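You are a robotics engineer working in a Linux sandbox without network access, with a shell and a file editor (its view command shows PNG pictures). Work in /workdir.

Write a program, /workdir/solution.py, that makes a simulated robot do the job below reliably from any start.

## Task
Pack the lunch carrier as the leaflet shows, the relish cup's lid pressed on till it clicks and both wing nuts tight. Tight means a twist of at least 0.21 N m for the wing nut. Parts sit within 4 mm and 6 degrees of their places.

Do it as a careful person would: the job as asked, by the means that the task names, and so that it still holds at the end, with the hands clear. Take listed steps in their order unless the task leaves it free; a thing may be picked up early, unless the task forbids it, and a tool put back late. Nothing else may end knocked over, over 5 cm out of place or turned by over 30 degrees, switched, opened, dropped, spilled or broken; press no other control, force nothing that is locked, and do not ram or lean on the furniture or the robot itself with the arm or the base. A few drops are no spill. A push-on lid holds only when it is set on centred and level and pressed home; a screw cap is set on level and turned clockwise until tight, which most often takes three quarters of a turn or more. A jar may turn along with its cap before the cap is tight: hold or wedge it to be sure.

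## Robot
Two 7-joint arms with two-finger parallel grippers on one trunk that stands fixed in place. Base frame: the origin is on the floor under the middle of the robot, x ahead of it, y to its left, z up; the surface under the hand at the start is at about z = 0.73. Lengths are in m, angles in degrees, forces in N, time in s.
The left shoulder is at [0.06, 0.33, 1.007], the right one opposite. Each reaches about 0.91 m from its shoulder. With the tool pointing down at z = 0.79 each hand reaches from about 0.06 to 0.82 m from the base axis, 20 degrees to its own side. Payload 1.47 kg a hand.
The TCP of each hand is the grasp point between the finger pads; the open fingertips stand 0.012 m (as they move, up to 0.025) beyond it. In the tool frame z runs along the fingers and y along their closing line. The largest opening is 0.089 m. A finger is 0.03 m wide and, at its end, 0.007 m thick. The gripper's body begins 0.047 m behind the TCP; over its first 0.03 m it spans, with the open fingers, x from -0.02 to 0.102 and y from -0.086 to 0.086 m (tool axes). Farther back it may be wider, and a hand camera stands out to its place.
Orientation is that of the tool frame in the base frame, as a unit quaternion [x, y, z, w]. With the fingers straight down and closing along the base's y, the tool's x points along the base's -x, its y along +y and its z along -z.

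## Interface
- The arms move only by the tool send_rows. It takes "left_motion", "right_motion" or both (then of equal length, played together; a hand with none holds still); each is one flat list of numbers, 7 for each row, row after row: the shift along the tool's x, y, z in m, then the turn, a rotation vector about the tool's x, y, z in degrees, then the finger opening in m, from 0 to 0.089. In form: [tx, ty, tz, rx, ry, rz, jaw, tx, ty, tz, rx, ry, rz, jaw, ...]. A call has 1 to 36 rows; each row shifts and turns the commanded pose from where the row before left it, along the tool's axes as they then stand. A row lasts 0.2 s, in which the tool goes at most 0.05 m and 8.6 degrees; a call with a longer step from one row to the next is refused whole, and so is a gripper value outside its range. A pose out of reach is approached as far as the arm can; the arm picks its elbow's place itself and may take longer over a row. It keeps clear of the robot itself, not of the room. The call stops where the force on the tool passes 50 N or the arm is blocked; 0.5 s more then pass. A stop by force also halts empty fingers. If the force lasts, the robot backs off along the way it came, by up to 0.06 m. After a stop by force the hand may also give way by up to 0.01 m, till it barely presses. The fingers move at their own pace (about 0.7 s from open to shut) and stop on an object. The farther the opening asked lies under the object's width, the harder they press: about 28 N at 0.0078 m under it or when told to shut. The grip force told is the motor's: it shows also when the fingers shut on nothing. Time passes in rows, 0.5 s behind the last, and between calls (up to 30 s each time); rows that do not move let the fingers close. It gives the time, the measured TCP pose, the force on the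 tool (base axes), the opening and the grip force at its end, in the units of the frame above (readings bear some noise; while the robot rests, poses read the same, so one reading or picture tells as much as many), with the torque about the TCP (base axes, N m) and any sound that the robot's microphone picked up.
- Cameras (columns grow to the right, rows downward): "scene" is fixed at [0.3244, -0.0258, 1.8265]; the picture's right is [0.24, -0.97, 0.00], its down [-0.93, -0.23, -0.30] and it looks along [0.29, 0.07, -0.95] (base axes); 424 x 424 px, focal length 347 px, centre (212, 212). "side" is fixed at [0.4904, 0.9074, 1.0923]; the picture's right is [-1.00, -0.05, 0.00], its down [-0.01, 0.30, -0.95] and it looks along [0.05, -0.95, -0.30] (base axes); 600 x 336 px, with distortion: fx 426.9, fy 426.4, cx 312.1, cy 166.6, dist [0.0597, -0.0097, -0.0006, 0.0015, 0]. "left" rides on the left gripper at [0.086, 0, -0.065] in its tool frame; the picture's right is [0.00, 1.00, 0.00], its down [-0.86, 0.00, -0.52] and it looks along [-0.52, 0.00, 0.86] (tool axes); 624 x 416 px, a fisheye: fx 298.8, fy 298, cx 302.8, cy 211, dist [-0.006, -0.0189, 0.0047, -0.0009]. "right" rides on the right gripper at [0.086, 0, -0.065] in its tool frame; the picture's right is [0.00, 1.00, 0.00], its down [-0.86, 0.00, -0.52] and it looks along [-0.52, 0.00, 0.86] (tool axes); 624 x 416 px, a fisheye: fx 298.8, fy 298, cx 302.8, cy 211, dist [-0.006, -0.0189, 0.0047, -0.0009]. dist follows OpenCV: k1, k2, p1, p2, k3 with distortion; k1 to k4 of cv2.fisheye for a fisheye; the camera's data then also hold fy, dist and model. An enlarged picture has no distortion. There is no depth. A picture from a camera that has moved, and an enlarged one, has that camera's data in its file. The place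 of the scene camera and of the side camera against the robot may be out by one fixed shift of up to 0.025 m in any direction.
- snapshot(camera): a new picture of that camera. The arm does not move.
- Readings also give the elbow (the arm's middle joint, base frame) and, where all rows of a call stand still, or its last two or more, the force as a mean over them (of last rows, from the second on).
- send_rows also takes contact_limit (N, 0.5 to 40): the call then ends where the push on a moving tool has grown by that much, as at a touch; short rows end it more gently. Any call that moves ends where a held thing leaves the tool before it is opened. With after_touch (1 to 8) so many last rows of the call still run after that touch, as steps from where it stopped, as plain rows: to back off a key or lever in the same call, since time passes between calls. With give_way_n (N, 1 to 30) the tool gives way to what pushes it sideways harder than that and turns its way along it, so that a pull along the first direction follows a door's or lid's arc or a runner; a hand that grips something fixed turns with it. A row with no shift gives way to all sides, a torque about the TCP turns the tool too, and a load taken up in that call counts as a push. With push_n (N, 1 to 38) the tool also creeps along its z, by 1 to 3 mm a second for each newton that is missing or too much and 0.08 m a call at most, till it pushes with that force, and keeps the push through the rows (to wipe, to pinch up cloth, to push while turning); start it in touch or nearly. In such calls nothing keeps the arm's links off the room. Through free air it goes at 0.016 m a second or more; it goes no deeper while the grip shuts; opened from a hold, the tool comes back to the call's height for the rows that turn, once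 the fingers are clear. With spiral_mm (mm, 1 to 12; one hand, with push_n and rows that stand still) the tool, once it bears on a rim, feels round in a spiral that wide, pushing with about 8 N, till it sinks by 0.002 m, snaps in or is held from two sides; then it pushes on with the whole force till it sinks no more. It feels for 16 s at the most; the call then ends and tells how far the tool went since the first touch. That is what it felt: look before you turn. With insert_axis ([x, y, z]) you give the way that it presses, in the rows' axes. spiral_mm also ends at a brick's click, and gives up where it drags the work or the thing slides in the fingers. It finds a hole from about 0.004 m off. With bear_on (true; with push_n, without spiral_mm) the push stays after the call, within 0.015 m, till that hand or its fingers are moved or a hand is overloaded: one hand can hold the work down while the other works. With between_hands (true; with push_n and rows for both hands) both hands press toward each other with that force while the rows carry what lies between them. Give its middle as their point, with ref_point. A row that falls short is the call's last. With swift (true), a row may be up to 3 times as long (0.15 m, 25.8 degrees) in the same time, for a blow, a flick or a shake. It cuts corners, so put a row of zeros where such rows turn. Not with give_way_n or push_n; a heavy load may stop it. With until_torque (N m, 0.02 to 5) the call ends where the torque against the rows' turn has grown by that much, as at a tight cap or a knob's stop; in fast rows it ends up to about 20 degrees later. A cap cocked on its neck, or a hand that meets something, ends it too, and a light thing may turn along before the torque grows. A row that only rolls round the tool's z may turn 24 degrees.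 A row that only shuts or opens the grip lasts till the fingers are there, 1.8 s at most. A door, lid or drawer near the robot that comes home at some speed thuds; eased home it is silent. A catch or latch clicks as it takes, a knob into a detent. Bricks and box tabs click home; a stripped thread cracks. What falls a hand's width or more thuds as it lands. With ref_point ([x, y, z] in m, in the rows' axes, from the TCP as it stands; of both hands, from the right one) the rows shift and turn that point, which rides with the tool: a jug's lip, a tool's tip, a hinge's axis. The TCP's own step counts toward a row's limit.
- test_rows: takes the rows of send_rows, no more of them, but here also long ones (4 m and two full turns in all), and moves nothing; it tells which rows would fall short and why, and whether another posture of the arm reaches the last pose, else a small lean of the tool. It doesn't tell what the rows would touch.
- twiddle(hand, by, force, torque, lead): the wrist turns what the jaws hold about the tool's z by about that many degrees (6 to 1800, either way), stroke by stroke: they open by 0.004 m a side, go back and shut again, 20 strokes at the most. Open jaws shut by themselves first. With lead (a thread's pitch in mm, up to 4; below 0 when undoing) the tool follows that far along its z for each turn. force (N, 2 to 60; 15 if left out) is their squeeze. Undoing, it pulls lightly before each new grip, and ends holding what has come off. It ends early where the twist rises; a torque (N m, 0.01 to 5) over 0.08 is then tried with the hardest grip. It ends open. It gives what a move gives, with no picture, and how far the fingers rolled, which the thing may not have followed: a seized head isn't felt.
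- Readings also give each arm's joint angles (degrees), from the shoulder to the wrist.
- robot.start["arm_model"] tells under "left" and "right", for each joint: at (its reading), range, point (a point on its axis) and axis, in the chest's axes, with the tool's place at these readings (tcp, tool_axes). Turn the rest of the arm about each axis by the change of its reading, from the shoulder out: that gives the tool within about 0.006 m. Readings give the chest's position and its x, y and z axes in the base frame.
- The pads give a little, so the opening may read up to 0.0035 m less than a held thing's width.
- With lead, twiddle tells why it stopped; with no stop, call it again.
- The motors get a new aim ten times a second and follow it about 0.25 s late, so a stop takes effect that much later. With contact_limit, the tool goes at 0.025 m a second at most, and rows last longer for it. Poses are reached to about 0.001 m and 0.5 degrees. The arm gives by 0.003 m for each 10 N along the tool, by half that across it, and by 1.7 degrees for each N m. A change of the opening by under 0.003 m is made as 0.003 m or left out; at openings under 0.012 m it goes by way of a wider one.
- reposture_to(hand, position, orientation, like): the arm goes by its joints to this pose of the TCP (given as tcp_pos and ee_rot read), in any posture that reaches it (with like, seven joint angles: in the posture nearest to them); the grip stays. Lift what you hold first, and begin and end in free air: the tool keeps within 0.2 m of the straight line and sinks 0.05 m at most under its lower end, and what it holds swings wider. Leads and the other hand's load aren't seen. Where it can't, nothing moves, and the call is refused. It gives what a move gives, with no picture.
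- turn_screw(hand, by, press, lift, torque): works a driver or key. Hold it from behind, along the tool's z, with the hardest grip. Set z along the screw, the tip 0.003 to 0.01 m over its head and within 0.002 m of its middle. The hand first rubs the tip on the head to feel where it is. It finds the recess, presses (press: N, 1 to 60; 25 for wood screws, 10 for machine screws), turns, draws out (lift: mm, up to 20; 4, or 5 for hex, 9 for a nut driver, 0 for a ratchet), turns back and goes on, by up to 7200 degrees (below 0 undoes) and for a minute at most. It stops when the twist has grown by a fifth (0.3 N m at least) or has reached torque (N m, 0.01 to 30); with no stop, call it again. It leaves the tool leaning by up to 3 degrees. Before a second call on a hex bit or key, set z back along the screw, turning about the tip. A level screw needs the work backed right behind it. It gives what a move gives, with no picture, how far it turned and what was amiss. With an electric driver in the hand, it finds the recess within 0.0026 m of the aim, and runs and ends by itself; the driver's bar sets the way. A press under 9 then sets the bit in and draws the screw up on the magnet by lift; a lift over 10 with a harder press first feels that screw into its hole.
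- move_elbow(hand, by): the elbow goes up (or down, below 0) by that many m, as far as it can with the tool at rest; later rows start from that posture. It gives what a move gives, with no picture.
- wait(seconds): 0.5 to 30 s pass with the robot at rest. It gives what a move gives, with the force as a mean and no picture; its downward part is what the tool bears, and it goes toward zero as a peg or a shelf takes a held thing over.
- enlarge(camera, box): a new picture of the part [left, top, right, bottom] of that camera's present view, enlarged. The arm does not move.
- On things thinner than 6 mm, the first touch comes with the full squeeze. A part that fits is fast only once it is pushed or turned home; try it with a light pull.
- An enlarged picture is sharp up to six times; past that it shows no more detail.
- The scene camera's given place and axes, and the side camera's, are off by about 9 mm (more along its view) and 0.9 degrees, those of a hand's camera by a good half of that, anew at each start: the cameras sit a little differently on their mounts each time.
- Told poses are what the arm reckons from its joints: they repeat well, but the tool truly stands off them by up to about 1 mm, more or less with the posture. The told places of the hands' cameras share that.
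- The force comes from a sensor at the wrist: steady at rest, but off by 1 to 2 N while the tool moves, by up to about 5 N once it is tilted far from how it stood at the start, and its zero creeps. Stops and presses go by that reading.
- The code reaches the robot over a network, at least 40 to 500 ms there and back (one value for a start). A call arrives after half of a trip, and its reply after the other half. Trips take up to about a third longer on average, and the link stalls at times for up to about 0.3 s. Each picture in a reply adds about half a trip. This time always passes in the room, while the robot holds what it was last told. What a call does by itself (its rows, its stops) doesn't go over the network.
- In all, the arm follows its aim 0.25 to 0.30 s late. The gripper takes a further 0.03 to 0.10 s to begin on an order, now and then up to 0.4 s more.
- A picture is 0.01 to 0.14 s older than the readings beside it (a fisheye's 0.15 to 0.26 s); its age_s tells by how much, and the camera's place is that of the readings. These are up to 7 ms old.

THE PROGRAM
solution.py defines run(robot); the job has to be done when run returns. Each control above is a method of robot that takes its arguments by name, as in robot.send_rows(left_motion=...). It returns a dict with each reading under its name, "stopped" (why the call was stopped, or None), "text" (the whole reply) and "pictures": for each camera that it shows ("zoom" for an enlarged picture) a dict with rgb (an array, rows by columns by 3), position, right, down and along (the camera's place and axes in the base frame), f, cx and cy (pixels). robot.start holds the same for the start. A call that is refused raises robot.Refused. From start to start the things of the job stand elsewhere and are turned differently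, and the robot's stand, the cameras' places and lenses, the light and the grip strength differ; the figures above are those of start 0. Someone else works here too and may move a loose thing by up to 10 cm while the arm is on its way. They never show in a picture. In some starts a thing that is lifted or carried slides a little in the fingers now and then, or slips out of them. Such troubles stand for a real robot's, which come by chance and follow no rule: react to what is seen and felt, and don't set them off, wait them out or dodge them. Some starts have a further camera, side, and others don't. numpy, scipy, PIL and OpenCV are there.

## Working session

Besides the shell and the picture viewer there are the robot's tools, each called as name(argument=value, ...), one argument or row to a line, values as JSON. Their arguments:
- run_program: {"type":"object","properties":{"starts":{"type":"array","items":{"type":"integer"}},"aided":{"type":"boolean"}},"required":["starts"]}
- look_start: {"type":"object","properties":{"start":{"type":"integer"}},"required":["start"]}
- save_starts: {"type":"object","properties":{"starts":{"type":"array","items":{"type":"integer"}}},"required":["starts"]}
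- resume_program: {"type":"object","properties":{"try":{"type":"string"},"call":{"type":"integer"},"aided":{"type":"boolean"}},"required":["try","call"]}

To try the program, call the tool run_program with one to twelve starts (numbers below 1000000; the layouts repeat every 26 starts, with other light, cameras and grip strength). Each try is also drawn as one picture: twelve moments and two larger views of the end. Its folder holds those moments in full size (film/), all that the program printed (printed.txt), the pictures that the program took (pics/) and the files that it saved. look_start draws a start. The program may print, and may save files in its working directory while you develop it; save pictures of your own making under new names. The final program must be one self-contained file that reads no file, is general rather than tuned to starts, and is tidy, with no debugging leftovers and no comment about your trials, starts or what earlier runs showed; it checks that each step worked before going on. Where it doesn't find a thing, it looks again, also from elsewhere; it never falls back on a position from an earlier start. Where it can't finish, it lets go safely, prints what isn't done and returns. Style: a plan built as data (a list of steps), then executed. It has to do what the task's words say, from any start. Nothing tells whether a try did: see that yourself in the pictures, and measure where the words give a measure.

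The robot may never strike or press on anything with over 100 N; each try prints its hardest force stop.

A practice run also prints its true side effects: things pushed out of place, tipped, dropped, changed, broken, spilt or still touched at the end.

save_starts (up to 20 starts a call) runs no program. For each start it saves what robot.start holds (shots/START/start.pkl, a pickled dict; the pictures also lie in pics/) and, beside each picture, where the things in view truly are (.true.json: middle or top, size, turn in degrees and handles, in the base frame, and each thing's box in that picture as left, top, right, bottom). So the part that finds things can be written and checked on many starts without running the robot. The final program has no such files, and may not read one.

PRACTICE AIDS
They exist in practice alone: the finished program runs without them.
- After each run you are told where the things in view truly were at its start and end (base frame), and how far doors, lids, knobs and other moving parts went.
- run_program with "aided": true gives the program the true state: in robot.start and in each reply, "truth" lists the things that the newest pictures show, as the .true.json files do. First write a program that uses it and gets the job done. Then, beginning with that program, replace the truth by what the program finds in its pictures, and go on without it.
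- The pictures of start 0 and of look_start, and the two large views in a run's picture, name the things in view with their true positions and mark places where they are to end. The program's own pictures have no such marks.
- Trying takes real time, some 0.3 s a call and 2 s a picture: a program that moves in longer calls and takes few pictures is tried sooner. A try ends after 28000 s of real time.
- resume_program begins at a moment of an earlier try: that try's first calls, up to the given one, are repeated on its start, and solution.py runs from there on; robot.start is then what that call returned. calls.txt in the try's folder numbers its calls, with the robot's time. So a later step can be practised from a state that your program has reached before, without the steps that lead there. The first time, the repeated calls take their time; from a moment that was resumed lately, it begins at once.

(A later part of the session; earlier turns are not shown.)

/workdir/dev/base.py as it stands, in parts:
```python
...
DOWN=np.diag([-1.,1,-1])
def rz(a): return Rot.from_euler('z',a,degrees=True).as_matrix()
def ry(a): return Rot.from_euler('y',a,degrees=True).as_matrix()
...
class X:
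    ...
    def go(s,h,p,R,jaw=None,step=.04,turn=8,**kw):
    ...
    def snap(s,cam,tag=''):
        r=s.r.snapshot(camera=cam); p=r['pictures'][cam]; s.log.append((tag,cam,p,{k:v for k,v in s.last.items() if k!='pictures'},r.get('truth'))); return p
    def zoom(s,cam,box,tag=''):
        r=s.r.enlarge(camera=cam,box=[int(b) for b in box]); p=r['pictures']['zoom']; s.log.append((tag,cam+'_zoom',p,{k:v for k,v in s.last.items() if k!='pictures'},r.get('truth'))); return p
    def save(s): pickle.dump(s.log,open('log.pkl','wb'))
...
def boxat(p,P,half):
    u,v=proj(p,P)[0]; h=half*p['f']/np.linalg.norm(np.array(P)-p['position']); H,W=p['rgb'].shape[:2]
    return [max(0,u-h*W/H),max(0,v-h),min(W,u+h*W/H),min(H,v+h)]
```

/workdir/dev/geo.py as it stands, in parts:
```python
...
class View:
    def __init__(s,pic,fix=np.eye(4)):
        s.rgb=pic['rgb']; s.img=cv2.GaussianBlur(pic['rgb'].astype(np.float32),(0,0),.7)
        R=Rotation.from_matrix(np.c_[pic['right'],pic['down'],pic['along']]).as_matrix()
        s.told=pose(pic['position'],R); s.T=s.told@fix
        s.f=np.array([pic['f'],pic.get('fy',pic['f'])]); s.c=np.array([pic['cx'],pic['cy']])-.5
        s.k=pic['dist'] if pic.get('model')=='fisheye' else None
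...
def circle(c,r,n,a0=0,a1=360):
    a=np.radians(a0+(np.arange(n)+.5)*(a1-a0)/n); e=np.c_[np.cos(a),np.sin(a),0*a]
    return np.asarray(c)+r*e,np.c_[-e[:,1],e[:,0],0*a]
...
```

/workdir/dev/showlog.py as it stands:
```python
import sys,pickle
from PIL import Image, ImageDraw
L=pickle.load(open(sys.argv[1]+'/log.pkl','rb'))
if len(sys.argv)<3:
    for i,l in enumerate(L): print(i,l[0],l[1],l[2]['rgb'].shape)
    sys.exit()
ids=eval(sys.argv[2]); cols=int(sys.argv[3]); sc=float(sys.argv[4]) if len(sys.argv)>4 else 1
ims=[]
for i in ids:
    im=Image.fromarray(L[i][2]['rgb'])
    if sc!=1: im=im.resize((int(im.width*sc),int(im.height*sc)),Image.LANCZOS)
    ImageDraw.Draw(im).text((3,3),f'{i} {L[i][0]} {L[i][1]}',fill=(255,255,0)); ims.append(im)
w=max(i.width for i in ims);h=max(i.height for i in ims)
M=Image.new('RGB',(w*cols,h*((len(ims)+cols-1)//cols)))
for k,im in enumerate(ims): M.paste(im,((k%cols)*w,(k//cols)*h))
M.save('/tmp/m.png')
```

```bash
mkdir -p /workdir/src; cd /workdir/src; cat > 10_geometry.py <<'E'
import itertools
from dataclasses import dataclass, field

import cv2
import numpy as np
from scipy.spatial.transform import Rotation

MM = 0.001
X, Y, Z = np.eye(3)


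# ---------------------------------------------------------------- geometry

def unit(v):
    return np.asarray(v, float) / (np.linalg.norm(v, axis=-1, keepdims=True) + 1e-12)


def rot(axis, degrees):
    return Rotation.from_rotvec(unit(axis) * degrees, degrees=True).as_matrix()


def pose(place=(0, 0, 0), axes=np.eye(3)):
    T = np.eye(4)
    T[:3, :3], T[:3, 3] = axes, place
    return T


def turn(axis, degrees):
    return pose(axes=rot(axis, degrees))


def inv(T):
    return pose(-T[:3, :3].T @ T[:3, 3], T[:3, :3].T)


def carry(T, points):
    return np.asarray(points, float) @ T[:3, :3].T + T[:3, 3]


def shifted(T, by):
    return pose(by) @ T


def twist(v):
    return pose(v[:3], Rotation.from_rotvec(v[3:]).as_matrix())


def untwist(T):
    return np.r_[T[:3, 3], Rotation.from_matrix(T[:3, :3]).as_rotvec()]


def gap(A, B):
    """Distance (m) and angle (degrees) between two poses."""
    v = untwist(inv(A) @ B)
    return np.linalg.norm(v[:3]), np.degrees(np.linalg.norm(v[3:]))


def wrap(degrees, period=360):
    return (degrees + period / 2) % period - period / 2


def yaw_of(T):
    return np.degrees(np.arctan2(T[1, 0], T[0, 0]))


def tilt_of(T):
    return np.degrees(np.arccos(np.clip(T[2, 2], -1, 1)))


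def level(place, yaw):
    return pose(place, rot(Z, yaw))


def flat(v):
    return np.array([v[0], v[1], 0.0])


def blend(A, B, share):
    v = untwist(inv(A) @ B)
    return A @ twist(v * share)


def grid(*axes):
    return np.stack(np.meshgrid(*axes, indexing="ij"), -1).reshape(-1, len(axes))


def span(half, step):
    n = int(round(half / step))
    return np.arange(-n, n + 1) * step


class Box:
    """A solid box, given by its ranges in mm."""

    def __init__(self, x, y, z):
        self.low, self.high = np.sort(np.array([x, y, z], float) * MM, axis=1).T

    def distance(self, points):
        out = np.maximum(self.low - points, points - self.high)
        return np.linalg.norm(np.maximum(out, 0), axis=1) + np.minimum(out.max(1), 0)

    def blocks(self, eye, points):
        rays = points - eye + 1e-12
        a, b = (self.low - eye) / rays, (self.high - eye) / rays
        enter, leave = np.minimum(a, b).max(1), np.maximum(a, b).min(1)
        return (np.minimum(leave, 1) - np.maximum(enter, 0)) * np.linalg.norm(rays, axis=1) > 0.4 * MM

    def skin(self, step=6 * MM):
        points = grid(*[np.linspace(a, b, int((b - a) / step) + 2) for a, b in zip(self.low, self.high)])
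        return points[self.distance(points) > -1e-6]


class Drum:
    """A solid upright cylinder, given in mm."""

    def __init__(self, radius, z, x=0):
        self.radius, self.z, self.centre = radius * MM, np.array(z) * MM, np.array([x * MM, 0])

    def blocks(self, eye, points):
        rays = points - eye + 1e-12
        start = eye[:2] - self.centre
        a, b = (rays[:, :2] ** 2).sum(1), rays[:, :2] @ start
        root = np.sqrt(np.maximum(b * b - a * (start @ start - self.radius ** 2), 0))
        ends = np.sort((self.z[:, None] - eye[2]) / rays[:, 2], axis=0)
        enter, leave = np.maximum((-b - root) / a, ends[0]), np.minimum((-b + root) / a, ends[1])
        return (np.minimum(leave, 1) - np.maximum(enter, 0)) * np.linalg.norm(rays, axis=1) > 0.4 * MM

    def skin(self, step=6 * MM):
        a = np.linspace(0, 2 * np.pi, int(2 * np.pi * self.radius / step) + 4, endpoint=False)
        ring = self.centre + self.radius * np.c_[np.cos(a), np.sin(a)]
        heights = np.linspace(*self.z, int(np.ptp(self.z) / step) + 2)
        return np.vstack([np.c_[ring, np.full(len(a), z)] for z in heights])


def hidden(solids, eye, points):
    out = np.zeros(len(points), bool)
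    for solid in solids:
        out |= solid.blocks(eye, points)
    return out


# Outlines are arrays with a row for each point: its place, then its tangent. They are given in mm.

def arc(centre, radius, n, start=0, end=360):
    a = np.radians(start + (np.arange(n) + 0.5) * (end - start) / n)
    out = np.c_[np.cos(a), np.sin(a), 0 * a]
    return np.c_[(centre + radius * out) * MM, np.cross(Z, out)]


def line(a, b, n):
    a, b = np.array(a, float), np.array(b, float)
    return np.c_[(a + (np.arange(n)[:, None] + 0.5) / n * (b - a)) * MM, np.tile(unit(b - a), (n, 1))]


def flanks(eye, x, radius, z, n):
    """The two side lines of an upright cylinder, as seen from eye."""
    to = eye[:2] / MM - (x, 0)
    far = np.linalg.norm(to)
    if far < 1.5 * radius:
        return np.zeros((0, 6))
    angles = np.arctan2(to[1], to[0]) + np.array([-1, 1]) * np.arccos(radius / far)
    feet = [(x + radius * np.cos(a), radius * np.sin(a)) for a in angles]
    return np.vstack([line((*foot, z[0]), (*foot, z[1]), n) for foot in feet])


def placed(T, outline):
    return np.c_[carry(T, outline[:, :3]), outline[:, 3:] @ T[:3, :3].T]
E
cat > 20_gripper.py <<'E'


# ---------------------------------------------------------------- the gripper

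WIDE_OPEN = 0.089
CAMERA_MOUNT = pose((0.0864, 0, -0.0644), rot(Y, -31.15) @ rot(Z, 90))


def fingertip(opening):
    """How far the fingertips stand beyond the TCP; the linkage draws them back as it opens."""
    return np.sqrt(0.055 ** 2 - (opening / 2 - 0.0089) ** 2) - 0.0305


def finger_solids(opening, margin=0.0):
    inner, tip, m = opening / 2 / MM, fingertip(opening) / MM, margin
    return [Box((-wide - m, wide + m), (side * (inner + near - m), side * (inner + far + m)), (back, tip - short + m))
            for side in (-1, 1)
            for wide, near, far, back, short in ((15.8, 0, 7, tip - 40, 0), (8, 0, 14, tip - 40, 10),
                                                 (17, 0, 23, -50, 37), (12, 0, 44, -85, 52))]


BODY_SOLIDS = [Box((-24, 24), (-53, 53), (-75, -46)), Box((-31, 31), (-53, 53), (-115, -75)),
               Box((-42, 42), (-53, 53), (-200, -115)), Box((-59, -30), (-20, 20), (-125, -76))]
CAMERA_SOLIDS = [Box((70, 112), (-20, 20), (-100, -52)), Box((30, 80), (-12, 12), (-135, -80))]


def finger_outline(opening):
    """The edges of the fingers that the hand's own camera sees against the background."""
    tip, parts = fingertip(opening) / MM - 0.2, []
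    for side in (-1, 1):
        def at(x, out, back):
            return x, side * (opening / 2 / MM + out), tip - back

        parts += [line(at(-14.6, 0.05, 3), at(-14.6, 0.05, 33), 16), line(at(15.8, 3, 1), at(15.8, 5.2, 1), 4),
                  line(at(15.8, 7.06, 3), at(15.8, 7.06, 10), 6), line(at(-11, 0.05, 0), at(11, 0.05, 0), 10),
                  line(at(7.6, 14.1, 16), at(7.6, 14.1, 35), 12), line(at(7.6, 11.5, 9.87), at(7.6, 13.5, 9.87), 4)]
    return np.vstack(parts)
E
cat > 30_vision.py <<'E'


# ---------------------------------------------------------------- pictures and model fitting

def sample(image, pixels):
    flat_pixels = np.clip(pixels.reshape(-1, 2), -9, 9999).astype(np.float32)
    count = len(flat_pixels)
    rows = np.resize(flat_pixels, (count // 1024 + 1, 1024, 2))
    values = cv2.remap(image, rows, None, cv2.INTER_LINEAR, borderMode=cv2.BORDER_REPLICATE)
    return values.reshape(-1, *image.shape[2:])[:count].reshape(*pixels.shape[:-1], *image.shape[2:])


class View:
    """A hand camera's picture, with the poses of the tool and the camera when it was taken."""

    def __init__(self, picture, mount, opening):
        axes = Rotation.from_matrix(np.c_[picture["right"], picture["down"], picture["along"]]).as_matrix()
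        self.tool = pose(picture["position"], axes) @ inv(CAMERA_MOUNT)
        self.camera = self.tool @ mount
        self.opening = opening
        self.rgb = picture["rgb"]
        self.focal = np.array([picture["f"], picture.get("fy", picture["f"])])
        self.centre = np.array([picture["cx"], picture["cy"]]) - 0.5
        self.lens = picture["dist"] if picture.get("model") == "fisheye" else None
        self.size = np.array(self.rgb.shape[1::-1])
        self.image = cv2.GaussianBlur(16 * np.sqrt(self.rgb.astype(np.float32) + 4), (0, 0), 0.8)
        self.fields = {}

    @property
    def eye(self):
        return self.camera[:3, 3]

    def project(self, points):
        p = carry(inv(self.camera), points)
        if self.lens is None:
            return self.centre + self.focal * p[..., :2] / np.maximum(p[..., 2:], 1e-4)
        r = np.linalg.norm(p[..., :2], axis=-1, keepdims=True) + 1e-12
        a = np.arctan2(r, p[..., 2:])
        bent = a * np.polyval([*self.lens[::-1], 1], np.minimum(a, 1.5) ** 2)
        return self.centre + self.focal * p[..., :2] / r * bent

    def scale(self, point):
        """Pixels for each metre at a point."""
        return self.focal[0] / np.linalg.norm(point - self.eye)

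    def inside(self, pixels, border=3):
        return ((pixels > border) & (pixels < self.size - border)).all(-1)

    def behind_hand(self, points):
        back = inv(self.tool)
        solids = finger_solids(self.opening, 0.5) + BODY_SOLIDS[:2]
        return hidden(solids, carry(back, self.eye), carry(back, points))

    def shows(self, points):
        return self.inside(self.project(points)) & ~self.behind_hand(points)

    def normals(self, outline):
        pixels = self.project(outline[..., :3])
        along = unit(self.project(outline[..., :3] + 1e-4 * outline[..., 3:]) - pixels)
        return pixels, along[..., ::-1] * (1, -1)

    def colour(self, points):
        """The middle colour of those points that are in sight, or None."""
        points = points[self.shows(points)]
        return np.median(sample(self.rgb, self.project(points)), axis=0) if len(points) > 2 else None

    def field(self, blur):
        """Edge directions as doubled angles, of length near 1 on clear edges and near 0 elsewhere."""
        blur = round(2 * max(blur, 0.5)) / 2
        if blur not in self.fields:
            image = cv2.GaussianBlur(self.image, (0, 0), max(0.5, blur / 2))
            gx, gy = (cv2.Sobel(image, cv2.CV_32F, *d, scale=1 / 8) for d in ((1, 0), (0, 1)))
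            xx, yy, xy = (cv2.GaussianBlur(v.sum(2), (0, 0), blur) for v in (gx * gx, gy * gy, gx * gy))
            self.fields[blur] = np.dstack([xx - yy, 2 * xy]) / (xx + yy + 9 / max(1, blur) ** 1.5)[..., None]
        return self.fields[blur]

    def agreement(self, outline, blur):
        """For each outline point, how well the picture has an edge along it (1 at best, 0 by chance)."""
        pixels, n = self.normals(outline)
        f = sample(self.field(blur), pixels)
        return (f[..., 0] * (n[..., 0] ** 2 - n[..., 1] ** 2) + f[..., 1] * 2 * n[..., 0] * n[..., 1]) * self.inside(pixels)

    def edges(self, outline, reach):
        """The clearest near edge across each outline point: its pixel, the normal, and whether there is one."""
        pixels, n = self.normals(outline)
        steps = span(reach + 1, 0.5)
        across = pixels[:, None] + steps[:, None] * n[:, None]
        profile = sum(sample(self.image, across + k * n[:, None, ::-1] * (1, -1)) for k in (-1.5, 0, 1.5)) / 3
        slope = np.linalg.norm(profile[:, 2:] - profile[:, :-2], axis=2)
        before, here, after, steps = slope[:, :-2], slope[:, 1:-1], slope[:, 2:], steps[2:-2]
        merit = np.where((here >= before) & (here > after) & (here > 2), np.sqrt(here), 0)
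        merit = merit * np.exp(-(steps / reach) ** 2)
        best = np.arange(len(outline)), merit.argmax(1)
        bend = np.minimum(before[best] - 2 * here[best] + after[best], -1e-6)
        offset = steps[best[1]] + np.clip(0.25 * (before[best] - after[best]) / bend, -0.5, 0.5)
        return pixels + offset[:, None] * n, n, (merit[best] > 0) & self.inside(pixels)


def solve(misses, x, sigma, soft):
    """Robust Gauss-Newton: makes misses(x) (pixels) small, while x stays within about sigma of zero."""
    for _ in range(5):
        r = misses(x)
        slopes = np.column_stack([(misses(x + 1e-6 * e) - r) / 1e-6 for e in np.eye(len(x))])
        weighted = slopes.T / (1 + (r / soft) ** 2)
        x = x - np.linalg.solve(weighted @ slopes + np.diag(sigma ** -2.0), weighted @ r + x * sigma ** -2.0)
    return x


def leeway(shift, rise, tilt, yaw):
    """How far a fit may leave its guess, in mm and degrees of the thing's own axes."""
    return np.r_[np.array([shift, shift, rise]) * MM, np.radians([tilt, tilt, yaw])] + 1e-7


def seen_outline(shape, T, view, screens=()):
    """The outline points of a shape at T that the view can show; screens are (shape, pose) pairs in the way."""
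    outline = shape.outline(carry(inv(T), view.eye))
    points = carry(T, outline[:, :3])
    keep = view.shows(points)
    for other, at in screens:
        keep &= ~hidden(other.solids, carry(inv(at), view.eye), carry(inv(at), points))
    return outline[keep]


def match(shape, T, views, screens=()):
    """How well the views show the shape at T: near 1 if they do, near 0 if not."""
    parts = [v.agreement(placed(T, seen_outline(shape, T, v, screens)), 1) for v in views]
    values = np.concatenate(parts)
    return values.sum() / max(len(values), 30)


def refine(shape, guess, views, sigma, reaches=(2.0, 1.2, 0.7, 0.4), screens=()):
    """Draws a pose onto the edges in the views; reaches are the search widths in mm, round by round."""
    x = np.zeros(6)
    for reach in reaches:
        T, marks = guess @ twist(x), []
        for view in views:
            outline = seen_outline(shape, T, view, screens)
            if len(outline) > 5:
                width = max(2.0, reach * MM * view.scale(carry(T, outline[:, :3].mean(0))))
                pixels, n, found = view.edges(placed(T, outline), width)
                marks.append((view, outline[found, :3], pixels[found], n[found]))
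        if not marks:
            break

        def misses(v):
            at = guess @ twist(v)
            return np.concatenate([((w.project(carry(at, p)) - q) * n).sum(1) for w, p, q, n in marks])

        x = solve(misses, x, sigma, max(0.7, width / 4))
    return guess @ twist(x)


def search(shape, poses, shifts, view, blur, keep=4, screens=(), points=60):
    """Tries each pose at each shift and gives the best few that differ; blur (mm) is how loosely they must fit."""
    found = []
    for T in poses:
        middle = shifted(T, shifts.mean(0))
        outline = shape.outline(carry(inv(middle), view.eye))
        if np.ptp(shifts, axis=0).max() < 0.05:
            outline = seen_outline(shape, middle, view, screens)
        if len(outline) < 8:
            continue
        outline = placed(T, outline[np.linspace(0, len(outline) - 1, min(points, len(outline))).astype(int)])
        width = blur * MM * view.scale(outline[:, :3].mean(0) + shifts.mean(0))
        scores = view.agreement(outline + np.c_[shifts, 0 * shifts][:, None], width).mean(1)
        for _ in range(keep):
            i = scores.argmax()
            found.append((scores[i], shifted(T, shifts[i])))
            scores[np.linalg.norm(shifts - shifts[i], axis=1) < 4 * blur * MM] = -1
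    best = []
    for _, T in sorted(found, key=lambda f: -f[0]):
        if all(gap(T, B)[0] > 3 * blur * MM or gap(T, B)[1] > 25 for B in best):
            best.append(T)
        if len(best) == keep:
            break
    return best


def find_mount(views):
    """The camera's true place on the hand, from the fingers in its pictures; and how well they fit."""
    outlines = [placed(view.tool, finger_outline(view.opening)) for view in views]
    mount, offset = CAMERA_MOUNT, np.zeros(3)
    for half, step in ((24 * MM, 3 * MM), (3 * MM, 0.75 * MM)):
        shifts = offset + grid(*[span(half, step)] * 3)
        scores = 0
        for view, outline in zip(views, outlines):
            view.camera = view.tool @ CAMERA_MOUNT
            moves = np.c_[shifts @ view.tool[:3, :3].T, 0 * shifts][:, None]
            scores = scores + view.agreement(outline - moves, 0.5 * step * view.scale(view.tool[:3, 3])).mean(1)
        offset = shifts[np.argmax(scores)]
    x, rough = np.zeros(6), shifted(CAMERA_MOUNT, offset)

    def misses(v):
        for view in views:
            view.camera = view.tool @ rough @ twist(v)
        return np.concatenate([((view.project(outline[:, :3]) - q) * n).sum(1) * found
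                               for view, outline, (q, n, found) in zip(views, outlines, marks)])

    for reach in (8, 5, 3, 2):
        for view in views:
            view.camera = view.tool @ rough @ twist(x)
        marks = [view.edges(outline, reach) for view, outline in zip(views, outlines)]
        x = solve(misses, x, leeway(10, 10, 0.6, 0.6), max(0.7, reach / 4))
    found = np.concatenate([m[2] for m in marks])
    return rough @ twist(x), np.mean(found & (np.abs(misses(x)) < 0.8))
E
cd ..; cat > dev/lib.py <<'E'
import glob,pickle,sys,time
from PIL import Image, ImageDraw
for f in sorted(glob.glob('/workdir/src/*.py')): exec(compile(open(f).read(),f,'exec'))
np.set_printoptions(suppress=True,linewidth=200,precision=2)
def draw(view,P,col=(0,255,255),im=None):
    if im is None: im=view.rgb.copy()
    for u,v in view.project(P[:,:3]):
        if abs(u)<1e4 and abs(v)<1e4: cv2.circle(im,(int(round(u)),int(round(v))),1,col,-1)
    return im
def sheet(ims,cols,sc=1,labels=None,out='/tmp/m.png'):
    ims=[Image.fromarray(i) for i in ims]
    if sc!=1: ims=[i.resize((int(i.width*sc),int(i.height*sc)),Image.LANCZOS) for i in ims]
    w=max(i.width for i in ims);h=max(i.height for i in ims)
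    M=Image.new('RGB',(w*cols,h*((len(ims)+cols-1)//cols)))
    for k,im in enumerate(ims):
        if labels: ImageDraw.Draw(im).text((3,3),str(labels[k]),fill=(255,255,0))
        M.paste(im,((k%cols)*w,(k//cols)*h))
    M.save(out)
E
cat > /tmp/t.py <<'E'
exec(open('/workdir/dev/lib.py').read())
print(CAMERA_MOUNT.round(4))
g,xs=pickle.load(open('/tmp/fing.pkl','rb')); k=0
for r in sorted(glob.glob('runs/00[56]*')):
    L=pickle.load(open(r+'/log.pkl','rb'))
    for h in('left','right'):
        vs=[View(l[2],CAMERA_MOUNT,l[3][h+'_opening']) for l in L if l[0] in('finger0.05','finger0.06') and l[1]==h+'_zoom']
        t=time.time(); M,q=find_mount(vs); D=M@inv(CAMERA_MOUNT@twist(xs[k])); k+=1
        print(r,h,(carry(D,[0,0,.025])-[0,0,.025])*1000,np.degrees(untwist(D)[3:]),round(q,2),round(time.time()-t,1))
E
python3 /tmp/t.py
```

```text
[[ 0.   -0.86 -0.52  0.09]
 [ 1.    0.    0.    0.  ]
 [ 0.   -0.52  0.86 -0.06]
 [ 0.    0.    0.    1.  ]]
runs/005_start0 left [ 0.04 -0.02  0.02] [-0.01  0.02 -0.01] 0.99 0.2
runs/005_start0 right [ 0.06 -0.02 -0.  ] [0.07 0.1  0.01] 0.99 0.1
runs/006_start13 left [ 0.05  0.   -0.13] [-0.07 -0.11 -0.04] 0.95 0.1
runs/006_start13 right [ 0.02 -0.01 -0.11] [-0.01 -0.17 -0.02] 0.87 0.1
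runs/006_start14 left [ 0.04 -0.    0.01] [-0.03  0.07 -0.03] 0.99 0.1
runs/006_start14 right [ 0.05 -0.01 -0.03] [0.07 0.02 0.06] 0.99 0.1
runs/006_start18 left [0.05 0.   0.1 ] [-0.02  0.22  0.01] 0.87 0.1
runs/006_start18 right [ 0.02 -0.    0.07] [ 0.01  0.09 -0.04] 0.99 0.1
runs/006_start22 left [ 0.24  0.02 -0.19] [-0.05  0.28 -0.03] 0.92 0.1
runs/006_start22 right [ 0.15 -0.   -0.2 ] [0.05 0.   0.03] 0.99 0.1
runs/006_start8 left [ 0.21  0.01 -0.19] [-0.    0.09 -0.02] 1.0 0.1
runs/006_start8 right [ 0.19 -0.01 -0.18] [ 0.01  0.19 -0.02] 0.98 0.1
```

```bash
cd /workdir; cat dev/base.py > solution.py; cat >> solution.py <<'E'
def run(robot):
    x=X(robot)
    T={}
    for t in robot.start['truth']: T.setdefault(t['name'],[]).append(t)
    c=lambda n,i=0: np.array(T[n][i]['centre'])
    def rest(): x.last=robot.wait(seconds=.7)
    def show(tag,r): 
        x.last=r; print(tag,r['clock'],(np.array(r['right_tcp_pos'])*1000).round(1),r['right_ee_rot'],r['right_force'],r['right_opening'],r['stopped'])
    show('go',x.go('right',[.45,-.3,.95],DOWN@rz(10),jaw=.02))
    show('wait',robot.wait(seconds=.5));show('wait',robot.wait(seconds=.5))
    for i in range(2): show('zero',robot.send_rows(right_motion=[0,0,0,0,0,0,.02]))
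    for i in range(5): show('x.3',robot.send_rows(right_motion=[.0003,0,0,0,0,0,.02]))
    for i in range(3): show('x-.3',robot.send_rows(right_motion=[-.0003,0,0,0,0,0,.02]))
    for i in range(3): show('z1',robot.send_rows(right_motion=[0,0,.001,0,0,0,.02]))
    for i in range(2):
        show('y50',robot.send_rows(right_motion=[0,.025,0,0,0,0,.02]*2+[0,0,0,0,0,0,.02]))
        show('y-50',robot.send_rows(right_motion=[0,-.025,0,0,0,0,.02]*2+[0,0,0,0,0,0,.02]))
    show('go',x.go('right',[.44,-.28,.775],DOWN@rz(10)))
    r=robot.send_rows(right_motion=[0,0,.005,0,0,0,.02]*6,contact_limit=4); show('touch',r); print(r['text'][:300], '...', r['text'][-300:])
    show('wait',robot.wait(seconds=.5))
    for i in range(2): show('zero',robot.send_rows(right_motion=[0,0,0,0,0,0,.02]))
    for i in range(3): show('z1',robot.send_rows(right_motion=[0,0,.001,0,0,0,.02]))
    for i in range(2): show('zero',robot.send_rows(right_motion=[0,0,0,0,0,0,.02]))
    show('z-10',robot.send_rows(right_motion=[0,0,-.01,0,0,0,.02]))
    r=robot.send_rows(right_motion=[0,0,.001,0,0,0,.02]*15,contact_limit=2); show('touch',r)
    show('z-10',robot.send_rows(right_motion=[0,0,-.01,0,0,0,.02]))
    print(robot.test_rows(right_motion=[0,0,-.1,0,0,0,.02, -.4,0,0,0,0,0,.02]))
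    x.go('right',[.45,-.3,1.0],DOWN@rz(10))
    for h in('left','right'):
        x.go(h,x.pose(h)[0],DOWN@rz(10 if h=='right' else -10),jaw=.05); rest(); rest(); p=x.snap(h,'finger'); x.zoom(h,[180,190,430,416],'finger')
    def look(h,P,half,tag,views):
        sg=1 if h=='right' else -1
        for psi,ty,d in views:
            R=DOWN@rz(sg*psi)@ry(ty); x.go(h,np.array(P)-R@np.array([0,0,d]),R,jaw=.089); rest()
            pp,RR=x.pose(h); q=dict(p); C=RR@np.array([[0,-.8563,-.5164],[1,0,0],[0,-.5164,.8563]])
            q.update(position=pp+RR@[.086,0,-.065],right=C[:,0],down=C[:,1],along=C[:,2])
            x.zoom(h,boxat(q,P,half),tag)
    V=[(20,0,.1),(100,0,.1),(20,0,.16),(20,-20,.12)]
    look('right',c('wing nut',0),.025,'nut0',[(20,0,.11),(100,0,.11),(180,0,.11),(90,0,.11),(20,-20,.11)])
    look('right',c('wing nut',1),.025,'nut1',[(20,-10,.1),(90,0,.1),(10,-30,.1)])
    look('right',c('carrier handle'),.09,'handle',[(10,-20,.14),(10,0,.12),(90,0,.12),(50,0,.14)])
    look('right',c('green lunch pan'),.08,'green',[(20,0,.12),(20,-30,.12)])
    look('right',c('blue lunch pan'),.08,'blue',[(20,0,.12),(20,-30,.12)])
    x.go('right',[.42,-.4,1.05],DOWN@rz(10))
    look('left',c('relish cup'),.04,'cup',[(10,-10,.1),(10,-30,.1),(80,0,.1)])
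    look('left',c('relish cup lid'),.04,'cuplid',[(10,-10,.1),(10,-30,.1),(80,0,.1)])
    look('left',c('lunch pan lid'),.06,'lid',[(10,-10,.1),(10,-30,.1),(80,0,.1)])
    look('left',c('yellow lunch pan'),.08,'yellow',[(20,0,.12),(20,-30,.12)])
    look('left',c('red lunch pan'),.08,'red',[(20,0,.12),(20,-30,.12)])
    x.go('left',[.5,.2,1.05],DOWN@rz(-10))
    look('left',c('carrier frame'),.13,'frame',[(10,0,.18),(10,-30,.2),(90,0,.18),(180,0,.18),(90,0,.18)])
    x.save()
E
```

```text
(no output)
```

run_program(
  starts=[6],
  aided=true,
)

```text
start 6: the program ran to its end; ended at 188 s after 149 calls; force stops 0; side effects: none; picture: runs/007_start6/film.png
truly, at the start (base frame, m): carrier frame middle [0.59, 0.013, 0.83], turned -83.0 degrees; blue lunch pan middle [0.588, -0.349, 0.759], turned 91.0 degrees; yellow lunch pan middle [0.51, 0.429, 0.759], turned 137.0 degrees; green lunch pan middle [0.53, -0.188, 0.759], turned 178.0 degrees; red lunch pan middle [0.56, 0.23, 0.759], turned 0.0 degrees; relish cup middle [0.77, 0.29, 0.75], turned -90.0 degrees; lunch pan lid middle [0.733, 0.385, 0.751], turned -90.0 degrees; carrier handle middle [0.735, -0.21, 0.778], turned -90.0 degrees; relish cup lid middle [0.735, 0.188, 0.744], turned -90.0 degrees; wing nut middle [0.649, -0.225, 0.745], turned -40.0 degrees; wing nut middle [0.76, -0.365, 0.747], turned -90.0 degrees; parts board middle [0.63, 0.305, 0.734], turned -90.0 degrees
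truly, at the end (base frame, m): carrier frame middle [0.59, 0.013, 0.83], turned -83.0 degrees; blue lunch pan middle [0.588, -0.349, 0.759], turned 91.0 degrees; yellow lunch pan middle [0.51, 0.429, 0.759], turned 137.0 degrees; green lunch pan middle [0.53, -0.188, 0.759], turned 178.0 degrees; red lunch pan middle [0.56, 0.23, 0.759], turned 0.0 degrees; relish cup middle [0.77, 0.29, 0.75], turned -90.0 degrees; lunch pan lid middle [0.733, 0.385, 0.751], turned -90.0 degrees; carrier handle middle [0.735, -0.21, 0.778], turned -90.0 degrees; relish cup lid middle [0.735, 0.188, 0.744], turned -90.0 degrees; wing nut middle [0.649, -0.225, 0.745], turned -40.0 degrees; wing nut middle [0.76, -0.365, 0.747], turned -90.0 degrees; parts board middle [0.63, -0.265, 0.734], turned -90.0 degrees; parts board middle [0.63, 0.305, 0.734], turned -90.0 degrees; lunch carrier leaflet middle [0.958, 0.14, 0.863], turned -98.0 degrees
truly, parts that move: second towel arm turns from 0 (shut) to 122 (open) degrees: 77 at the start, 77 to 77 on the way, 77 at the end
 as far along as the tool got
z-10 36.3 [ 440.3 -280.5  765.5] [0.087, 0.996, 0.0, -0.001] [0.0, 0.0, 0.0] 0.02 None
{'stopped': None, 'text': 'right hand would fall short: row 2 (row 2: the arm is stretched; short by 0.058 m and 0.0 degrees; no clear posture reaches the last pose from here; it does with the tool turned by [-5.0, -30.0, 0.0] degrees about the base axes)', 'right hand would fall short': 'row 2 (row 2: the arm is stretched; short by 0.058 m and 0.0 degrees; no clear posture reaches the last pose from here; it does with the tool turned by [-5.0, -30.0, 0.0] degrees about the base axes)', 'truth': [{'name': 'carrier frame', 'centre': [0.59, 0.013, 0.83], 'size': [0.172, 0.12, 0.2], 'yaw': -83.0, 'tilt':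 0, 'foot_top_z': [0.73, 0.93]}, {'name': 'blue lunch pan', 'centre': [0.588, -0.349, 0.759], 'size': [0.17, 0.112, 0.043], 'yaw': 91.0, 'tilt': 0, 'foot_top_z': [0.738, 0.781]}, {'name': 'yellow lunch pan', 'centre': [0.51, 0.429, 0.759], 'size': [0.17, 0.112, 0.043], 'yaw': 137.0, 'tilt': 0, 'foot_top_z': [0.738, 0.781]}, {'name': 'green lunch pan', 'centre': [0.53, -0.188, 0.759], 'size': [0.17, 0.112, 0.043], 'yaw': 178.0, 'tilt': 0, 'foot_top_z': [0.738, 0.781]}, {'name': 'red lunch pan', 'centre': [0.56, 0.23, 0.759], 'size': [0.17, 0.112, 0.043], 'yaw': 0.0, 'tilt': 0, 'foot_top_z': [0.738, 0.781]}, {'name': 'relish cup', 'centre': [0.77, 0.29, 0.75], 'size': [0.046, 0.046, 0.024], 'yaw': -90.0, 'tilt': 0, 'foot_top_z': [0.738, 0.762]}, {'name': 'lunch pan lid', 'centre': [0.733, 0.385, 0.751], 'size': [0.112, 0.112, 0.027], 'yaw': -90.0, 'tilt': 0, 'foot_top_z': [0.738, 0.765]}, {'name': 'carrier handle', 'centre': [0.735, -0.21, 0.778], 'size': [0.172, 0.024, 0.079], 'yaw': -90.0, 'tilt': 0, 'foot_top_z': [0.738, 0.817]}, {'name': 'relish cup lid', 'centre': [0.735, 0.188, 0.744], 'size': [0.053, 0.053, 0.012], 'yaw': -90.0, 'tilt': 0, 'foot_top_z': [0.738, 0.75]}, {'name': 'wing nut', 'centre': [0.649, -0.225, 0.745], 'size': [0.032, 0.014, 0.019], 'yaw': -40.0, 'tilt': 90, 'foot_top_z': [0.738, 0.752]}, {'name': 'wing nut', 'centre': [0.76, -0.365, 0.747], 'size': [0.032, 0.014, 0.019], 'yaw': -90.0, 'tilt': 0, 'foot_top_z': [0.738, 0.757]}, {'name': 'parts board', 'centre': [0.63, -0.265, 0.734], 'size': [0.31, 0.33, 0.008], 'yaw': -90.0, 'tilt': 0, 'foot_top_z': [0.73, 0.738]}, {'name': 'parts board', 'centre': [0.63, 0.305, 0.734], 'size': [0.31, 0.33, 0.008], 'yaw': -90.0, 'tilt': 0, 'foot_top_z': [0.73, 0.738]}], 'pictures': {}}
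```

```bash
cd /workdir; cat runs/007*/printed.txt | head -45; python3 dev/showlog.py runs/007_start6 | cut -d' ' -f1,2 | tr '\n' ';'
```

```text
go 2.4 [ 449.9 -299.9  949.6] [0.088, 0.996, 0.0, -0.002] [0.1, 0.1, 0.2] 0.02 None
wait 3.5 [ 449.5 -300.6  949.8] [0.088, 0.996, 0.0, -0.001] [0.1, 0.1, 0.2] 0.02 None
wait 4.7 [ 449.5 -300.5  949.8] [0.087, 0.996, 0.0, -0.001] [0.2, 0.1, 0.1] 0.02 None
zero 5.6 [ 449.5 -300.5  949.8] [0.087, 0.996, 0.0, -0.001] [0.1, 0.1, 0.1] 0.02 None
zero 6.5 [ 449.5 -300.5  949.8] [0.087, 0.996, 0.0, -0.001] [0.1, 0.1, 0.2] 0.02 None
x.3 7.4 [ 449.5 -300.5  949.8] [0.087, 0.996, 0.0, -0.001] [0.1, 0.1, 0.1] 0.02 None
x.3 8.3 [ 449.5 -300.5  949.8] [0.087, 0.996, 0.0, -0.001] [0.0, 0.0, 0.2] 0.02 None
x.3 9.1 [ 448.6 -299.9  949.7] [0.087, 0.996, -0.001, -0.001] [0.2, 0.0, 0.2] 0.02 None
x.3 10.0 [ 448.6 -300.   949.7] [0.087, 0.996, 0.0, -0.001] [0.0, 0.1, 0.2] 0.02 None
x.3 10.9 [ 448.6 -300.   949.7] [0.087, 0.996, 0.0, -0.001] [0.1, 0.0, 0.2] 0.02 None
x-.3 11.8 [ 448.6 -300.   949.7] [0.087, 0.996, -0.001, -0.001] [0.0, 0.0, 0.3] 0.02 None
x-.3 12.7 [ 448.6 -300.   949.7] [0.087, 0.996, 0.0, -0.001] [0.1, 0.1, 0.2] 0.02 None
x-.3 13.5 [ 449.6 -300.4  949.8] [0.088, 0.996, 0.0, -0.001] [0.0, 0.1, 0.3] 0.02 None
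z1 14.4 [ 449.6 -300.3  948.8] [0.087, 0.996, 0.0, -0.001] [0.0, 0.1, 0.2] 0.02 None
z1 15.3 [ 449.5 -300.   947.9] [0.087, 0.996, 0.0, -0.001] [-0.1, 0.0, 0.4] 0.02 None
z1 16.2 [ 449.5 -300.5  946.7] [0.087, 0.996, 0.0, -0.001] [0.0, -0.1, 0.3] 0.02 None
y50 17.5 [ 458.2 -250.6  946.5] [0.087, 0.996, -0.001, -0.001] [0.1, -0.2, 0.1] 0.02 None
y-50 18.8 [ 448.8 -300.2  946.8] [0.088, 0.996, 0.0, -0.001] [-0.1, 0.1, 0.3] 0.02 None
y50 20.0 [ 457.6 -250.7  946.9] [0.087, 0.996, -0.001, -0.001] [-0.1, -0.3, 0.2] 0.02 None
y-50 21.3 [ 449.6 -299.8  947. ] [0.088, 0.996, 0.0, -0.001] [0.0, 0.0, 0.2] 0.02 None
go 23.0 [ 439.4 -280.8  774.7] [0.087, 0.996, -0.001, -0.002] [-0.3, 0.2, -0.5] 0.02 None
touch 24.8 [ 440.6 -279.9  755.4] [0.087, 0.996, 0.0, -0.001] [0.0, -0.2, 0.2] 0.02 stopped in row 6 (right hand): the force on the tool changed by as much as was asked; the commanded pose now lies on the row's line, as far along as the tool got
clock: 24.8
left_tcp_pos: [0.3886, 0.2527, 1.0672]
left_ee_rot: [0.002, 1.0, 0.001, 0.0]
left_force: [0.3, -0.3, 0.1]
left_wrist_torque: [0.03, 0.04, 0.0]
left_opening: 0.0888
left_grasp_force: 0.0
left_joint angles: [66.8, -38.1, -38.2, 125.3, -22.6, 86.7, -143.7]
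left_elbow: [0.0309, 0.479, 1.2629 ...  the tool's z of: [360.0, -10.0]
chest position: [-0.0001, -0.0001, 1.007]
chest axes: [[1.0, 0.0, 0.0], [0.0, 1.0, 0.0], [0.0, 0.0, 1.0]]
stopped in row 6 (right hand): the force on the tool changed by as much as was asked; the commanded pose now lies on the row's line, as far along as the tool got
wait 26.0 [ 440.4 -279.9  755.4] [0.087, 0.996, 0.0, -0.001] [0.1, -0.1, 0.4] 0.02 None
zero 26.9 [ 440.4 -279.9  755.4] [0.087, 0.996, 0.0, -0.001] [0.1, -0.1, 0.4] 0.02 None
zero 27.8 [ 440.4 -279.9  755.4] [0.087, 0.996, 0.0, -0.001] [0.0, -0.1, 0.3] 0.02 None
z1 28.6 [ 440.5 -279.9  755.4] [0.087, 0.996, 0.0, 0.0] [-1.1, -0.3, 2.9] 0.02 None
z1 29.5 [ 440.5 -279.9  755.4] [0.087, 0.996, 0.0, 0.0] [-2.3, -0.6, 5.7] 0.02 None
z1 30.4 [ 440.5 -279.9  755.3] [0.087, 0.996, 0.0, 0.0] [-3.3, -0.7, 8.4] 0.02 None
zero 31.3 [ 440.5 -279.9  755.3] [0.087, 0.996, 0.0, 0.0] [-3.2, -0.8, 8.1] 0.02 None
zero 32.2 [ 440.5 -279.9  755.3] [0.087, 0.996, 0.0, 0.0] [-3.2, -0.7, 8.1] 0.02 None
z-10 33.0 [ 439.7 -280.   762.4] [0.087, 0.996, 0.0, -0.001] [-0.1, -0.2, 0.1] 0.02 None
touch 35.5 [ 440.5 -279.9  755.4] [0.087, 0.996, 0.0, 0.0] [0.1, -0.4, 1.4] 0.02 stopped in row 9 (right hand): the force on the tool changed by as much as was asked; the commanded pose now lies on the row's line, as far along as the tool got
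z-10 36.3 [ 440.3 -280.5  765.5] [0.087, 0.996, 0.0, -0.001] [0.0, 0.0, 0.0] 0.02 None
0 finger;1 finger;2 finger;3 finger;4 nut0;5 nut0;6 nut0;7 nut0;8 nut0;9 nut1;10 nut1;11 nut1;12 handle;13 handle;14 handle;15 handle;16 green;17 green;18 blue;19 blue;20 cup;21 cup;22 cup;23 cuplid;24 cuplid;25 cuplid;26 lid;27 lid;28 lid;29 yellow;30 yellow;31 red;32 red;33 frame;34 frame;35 frame;36 frame;37 frame;
```

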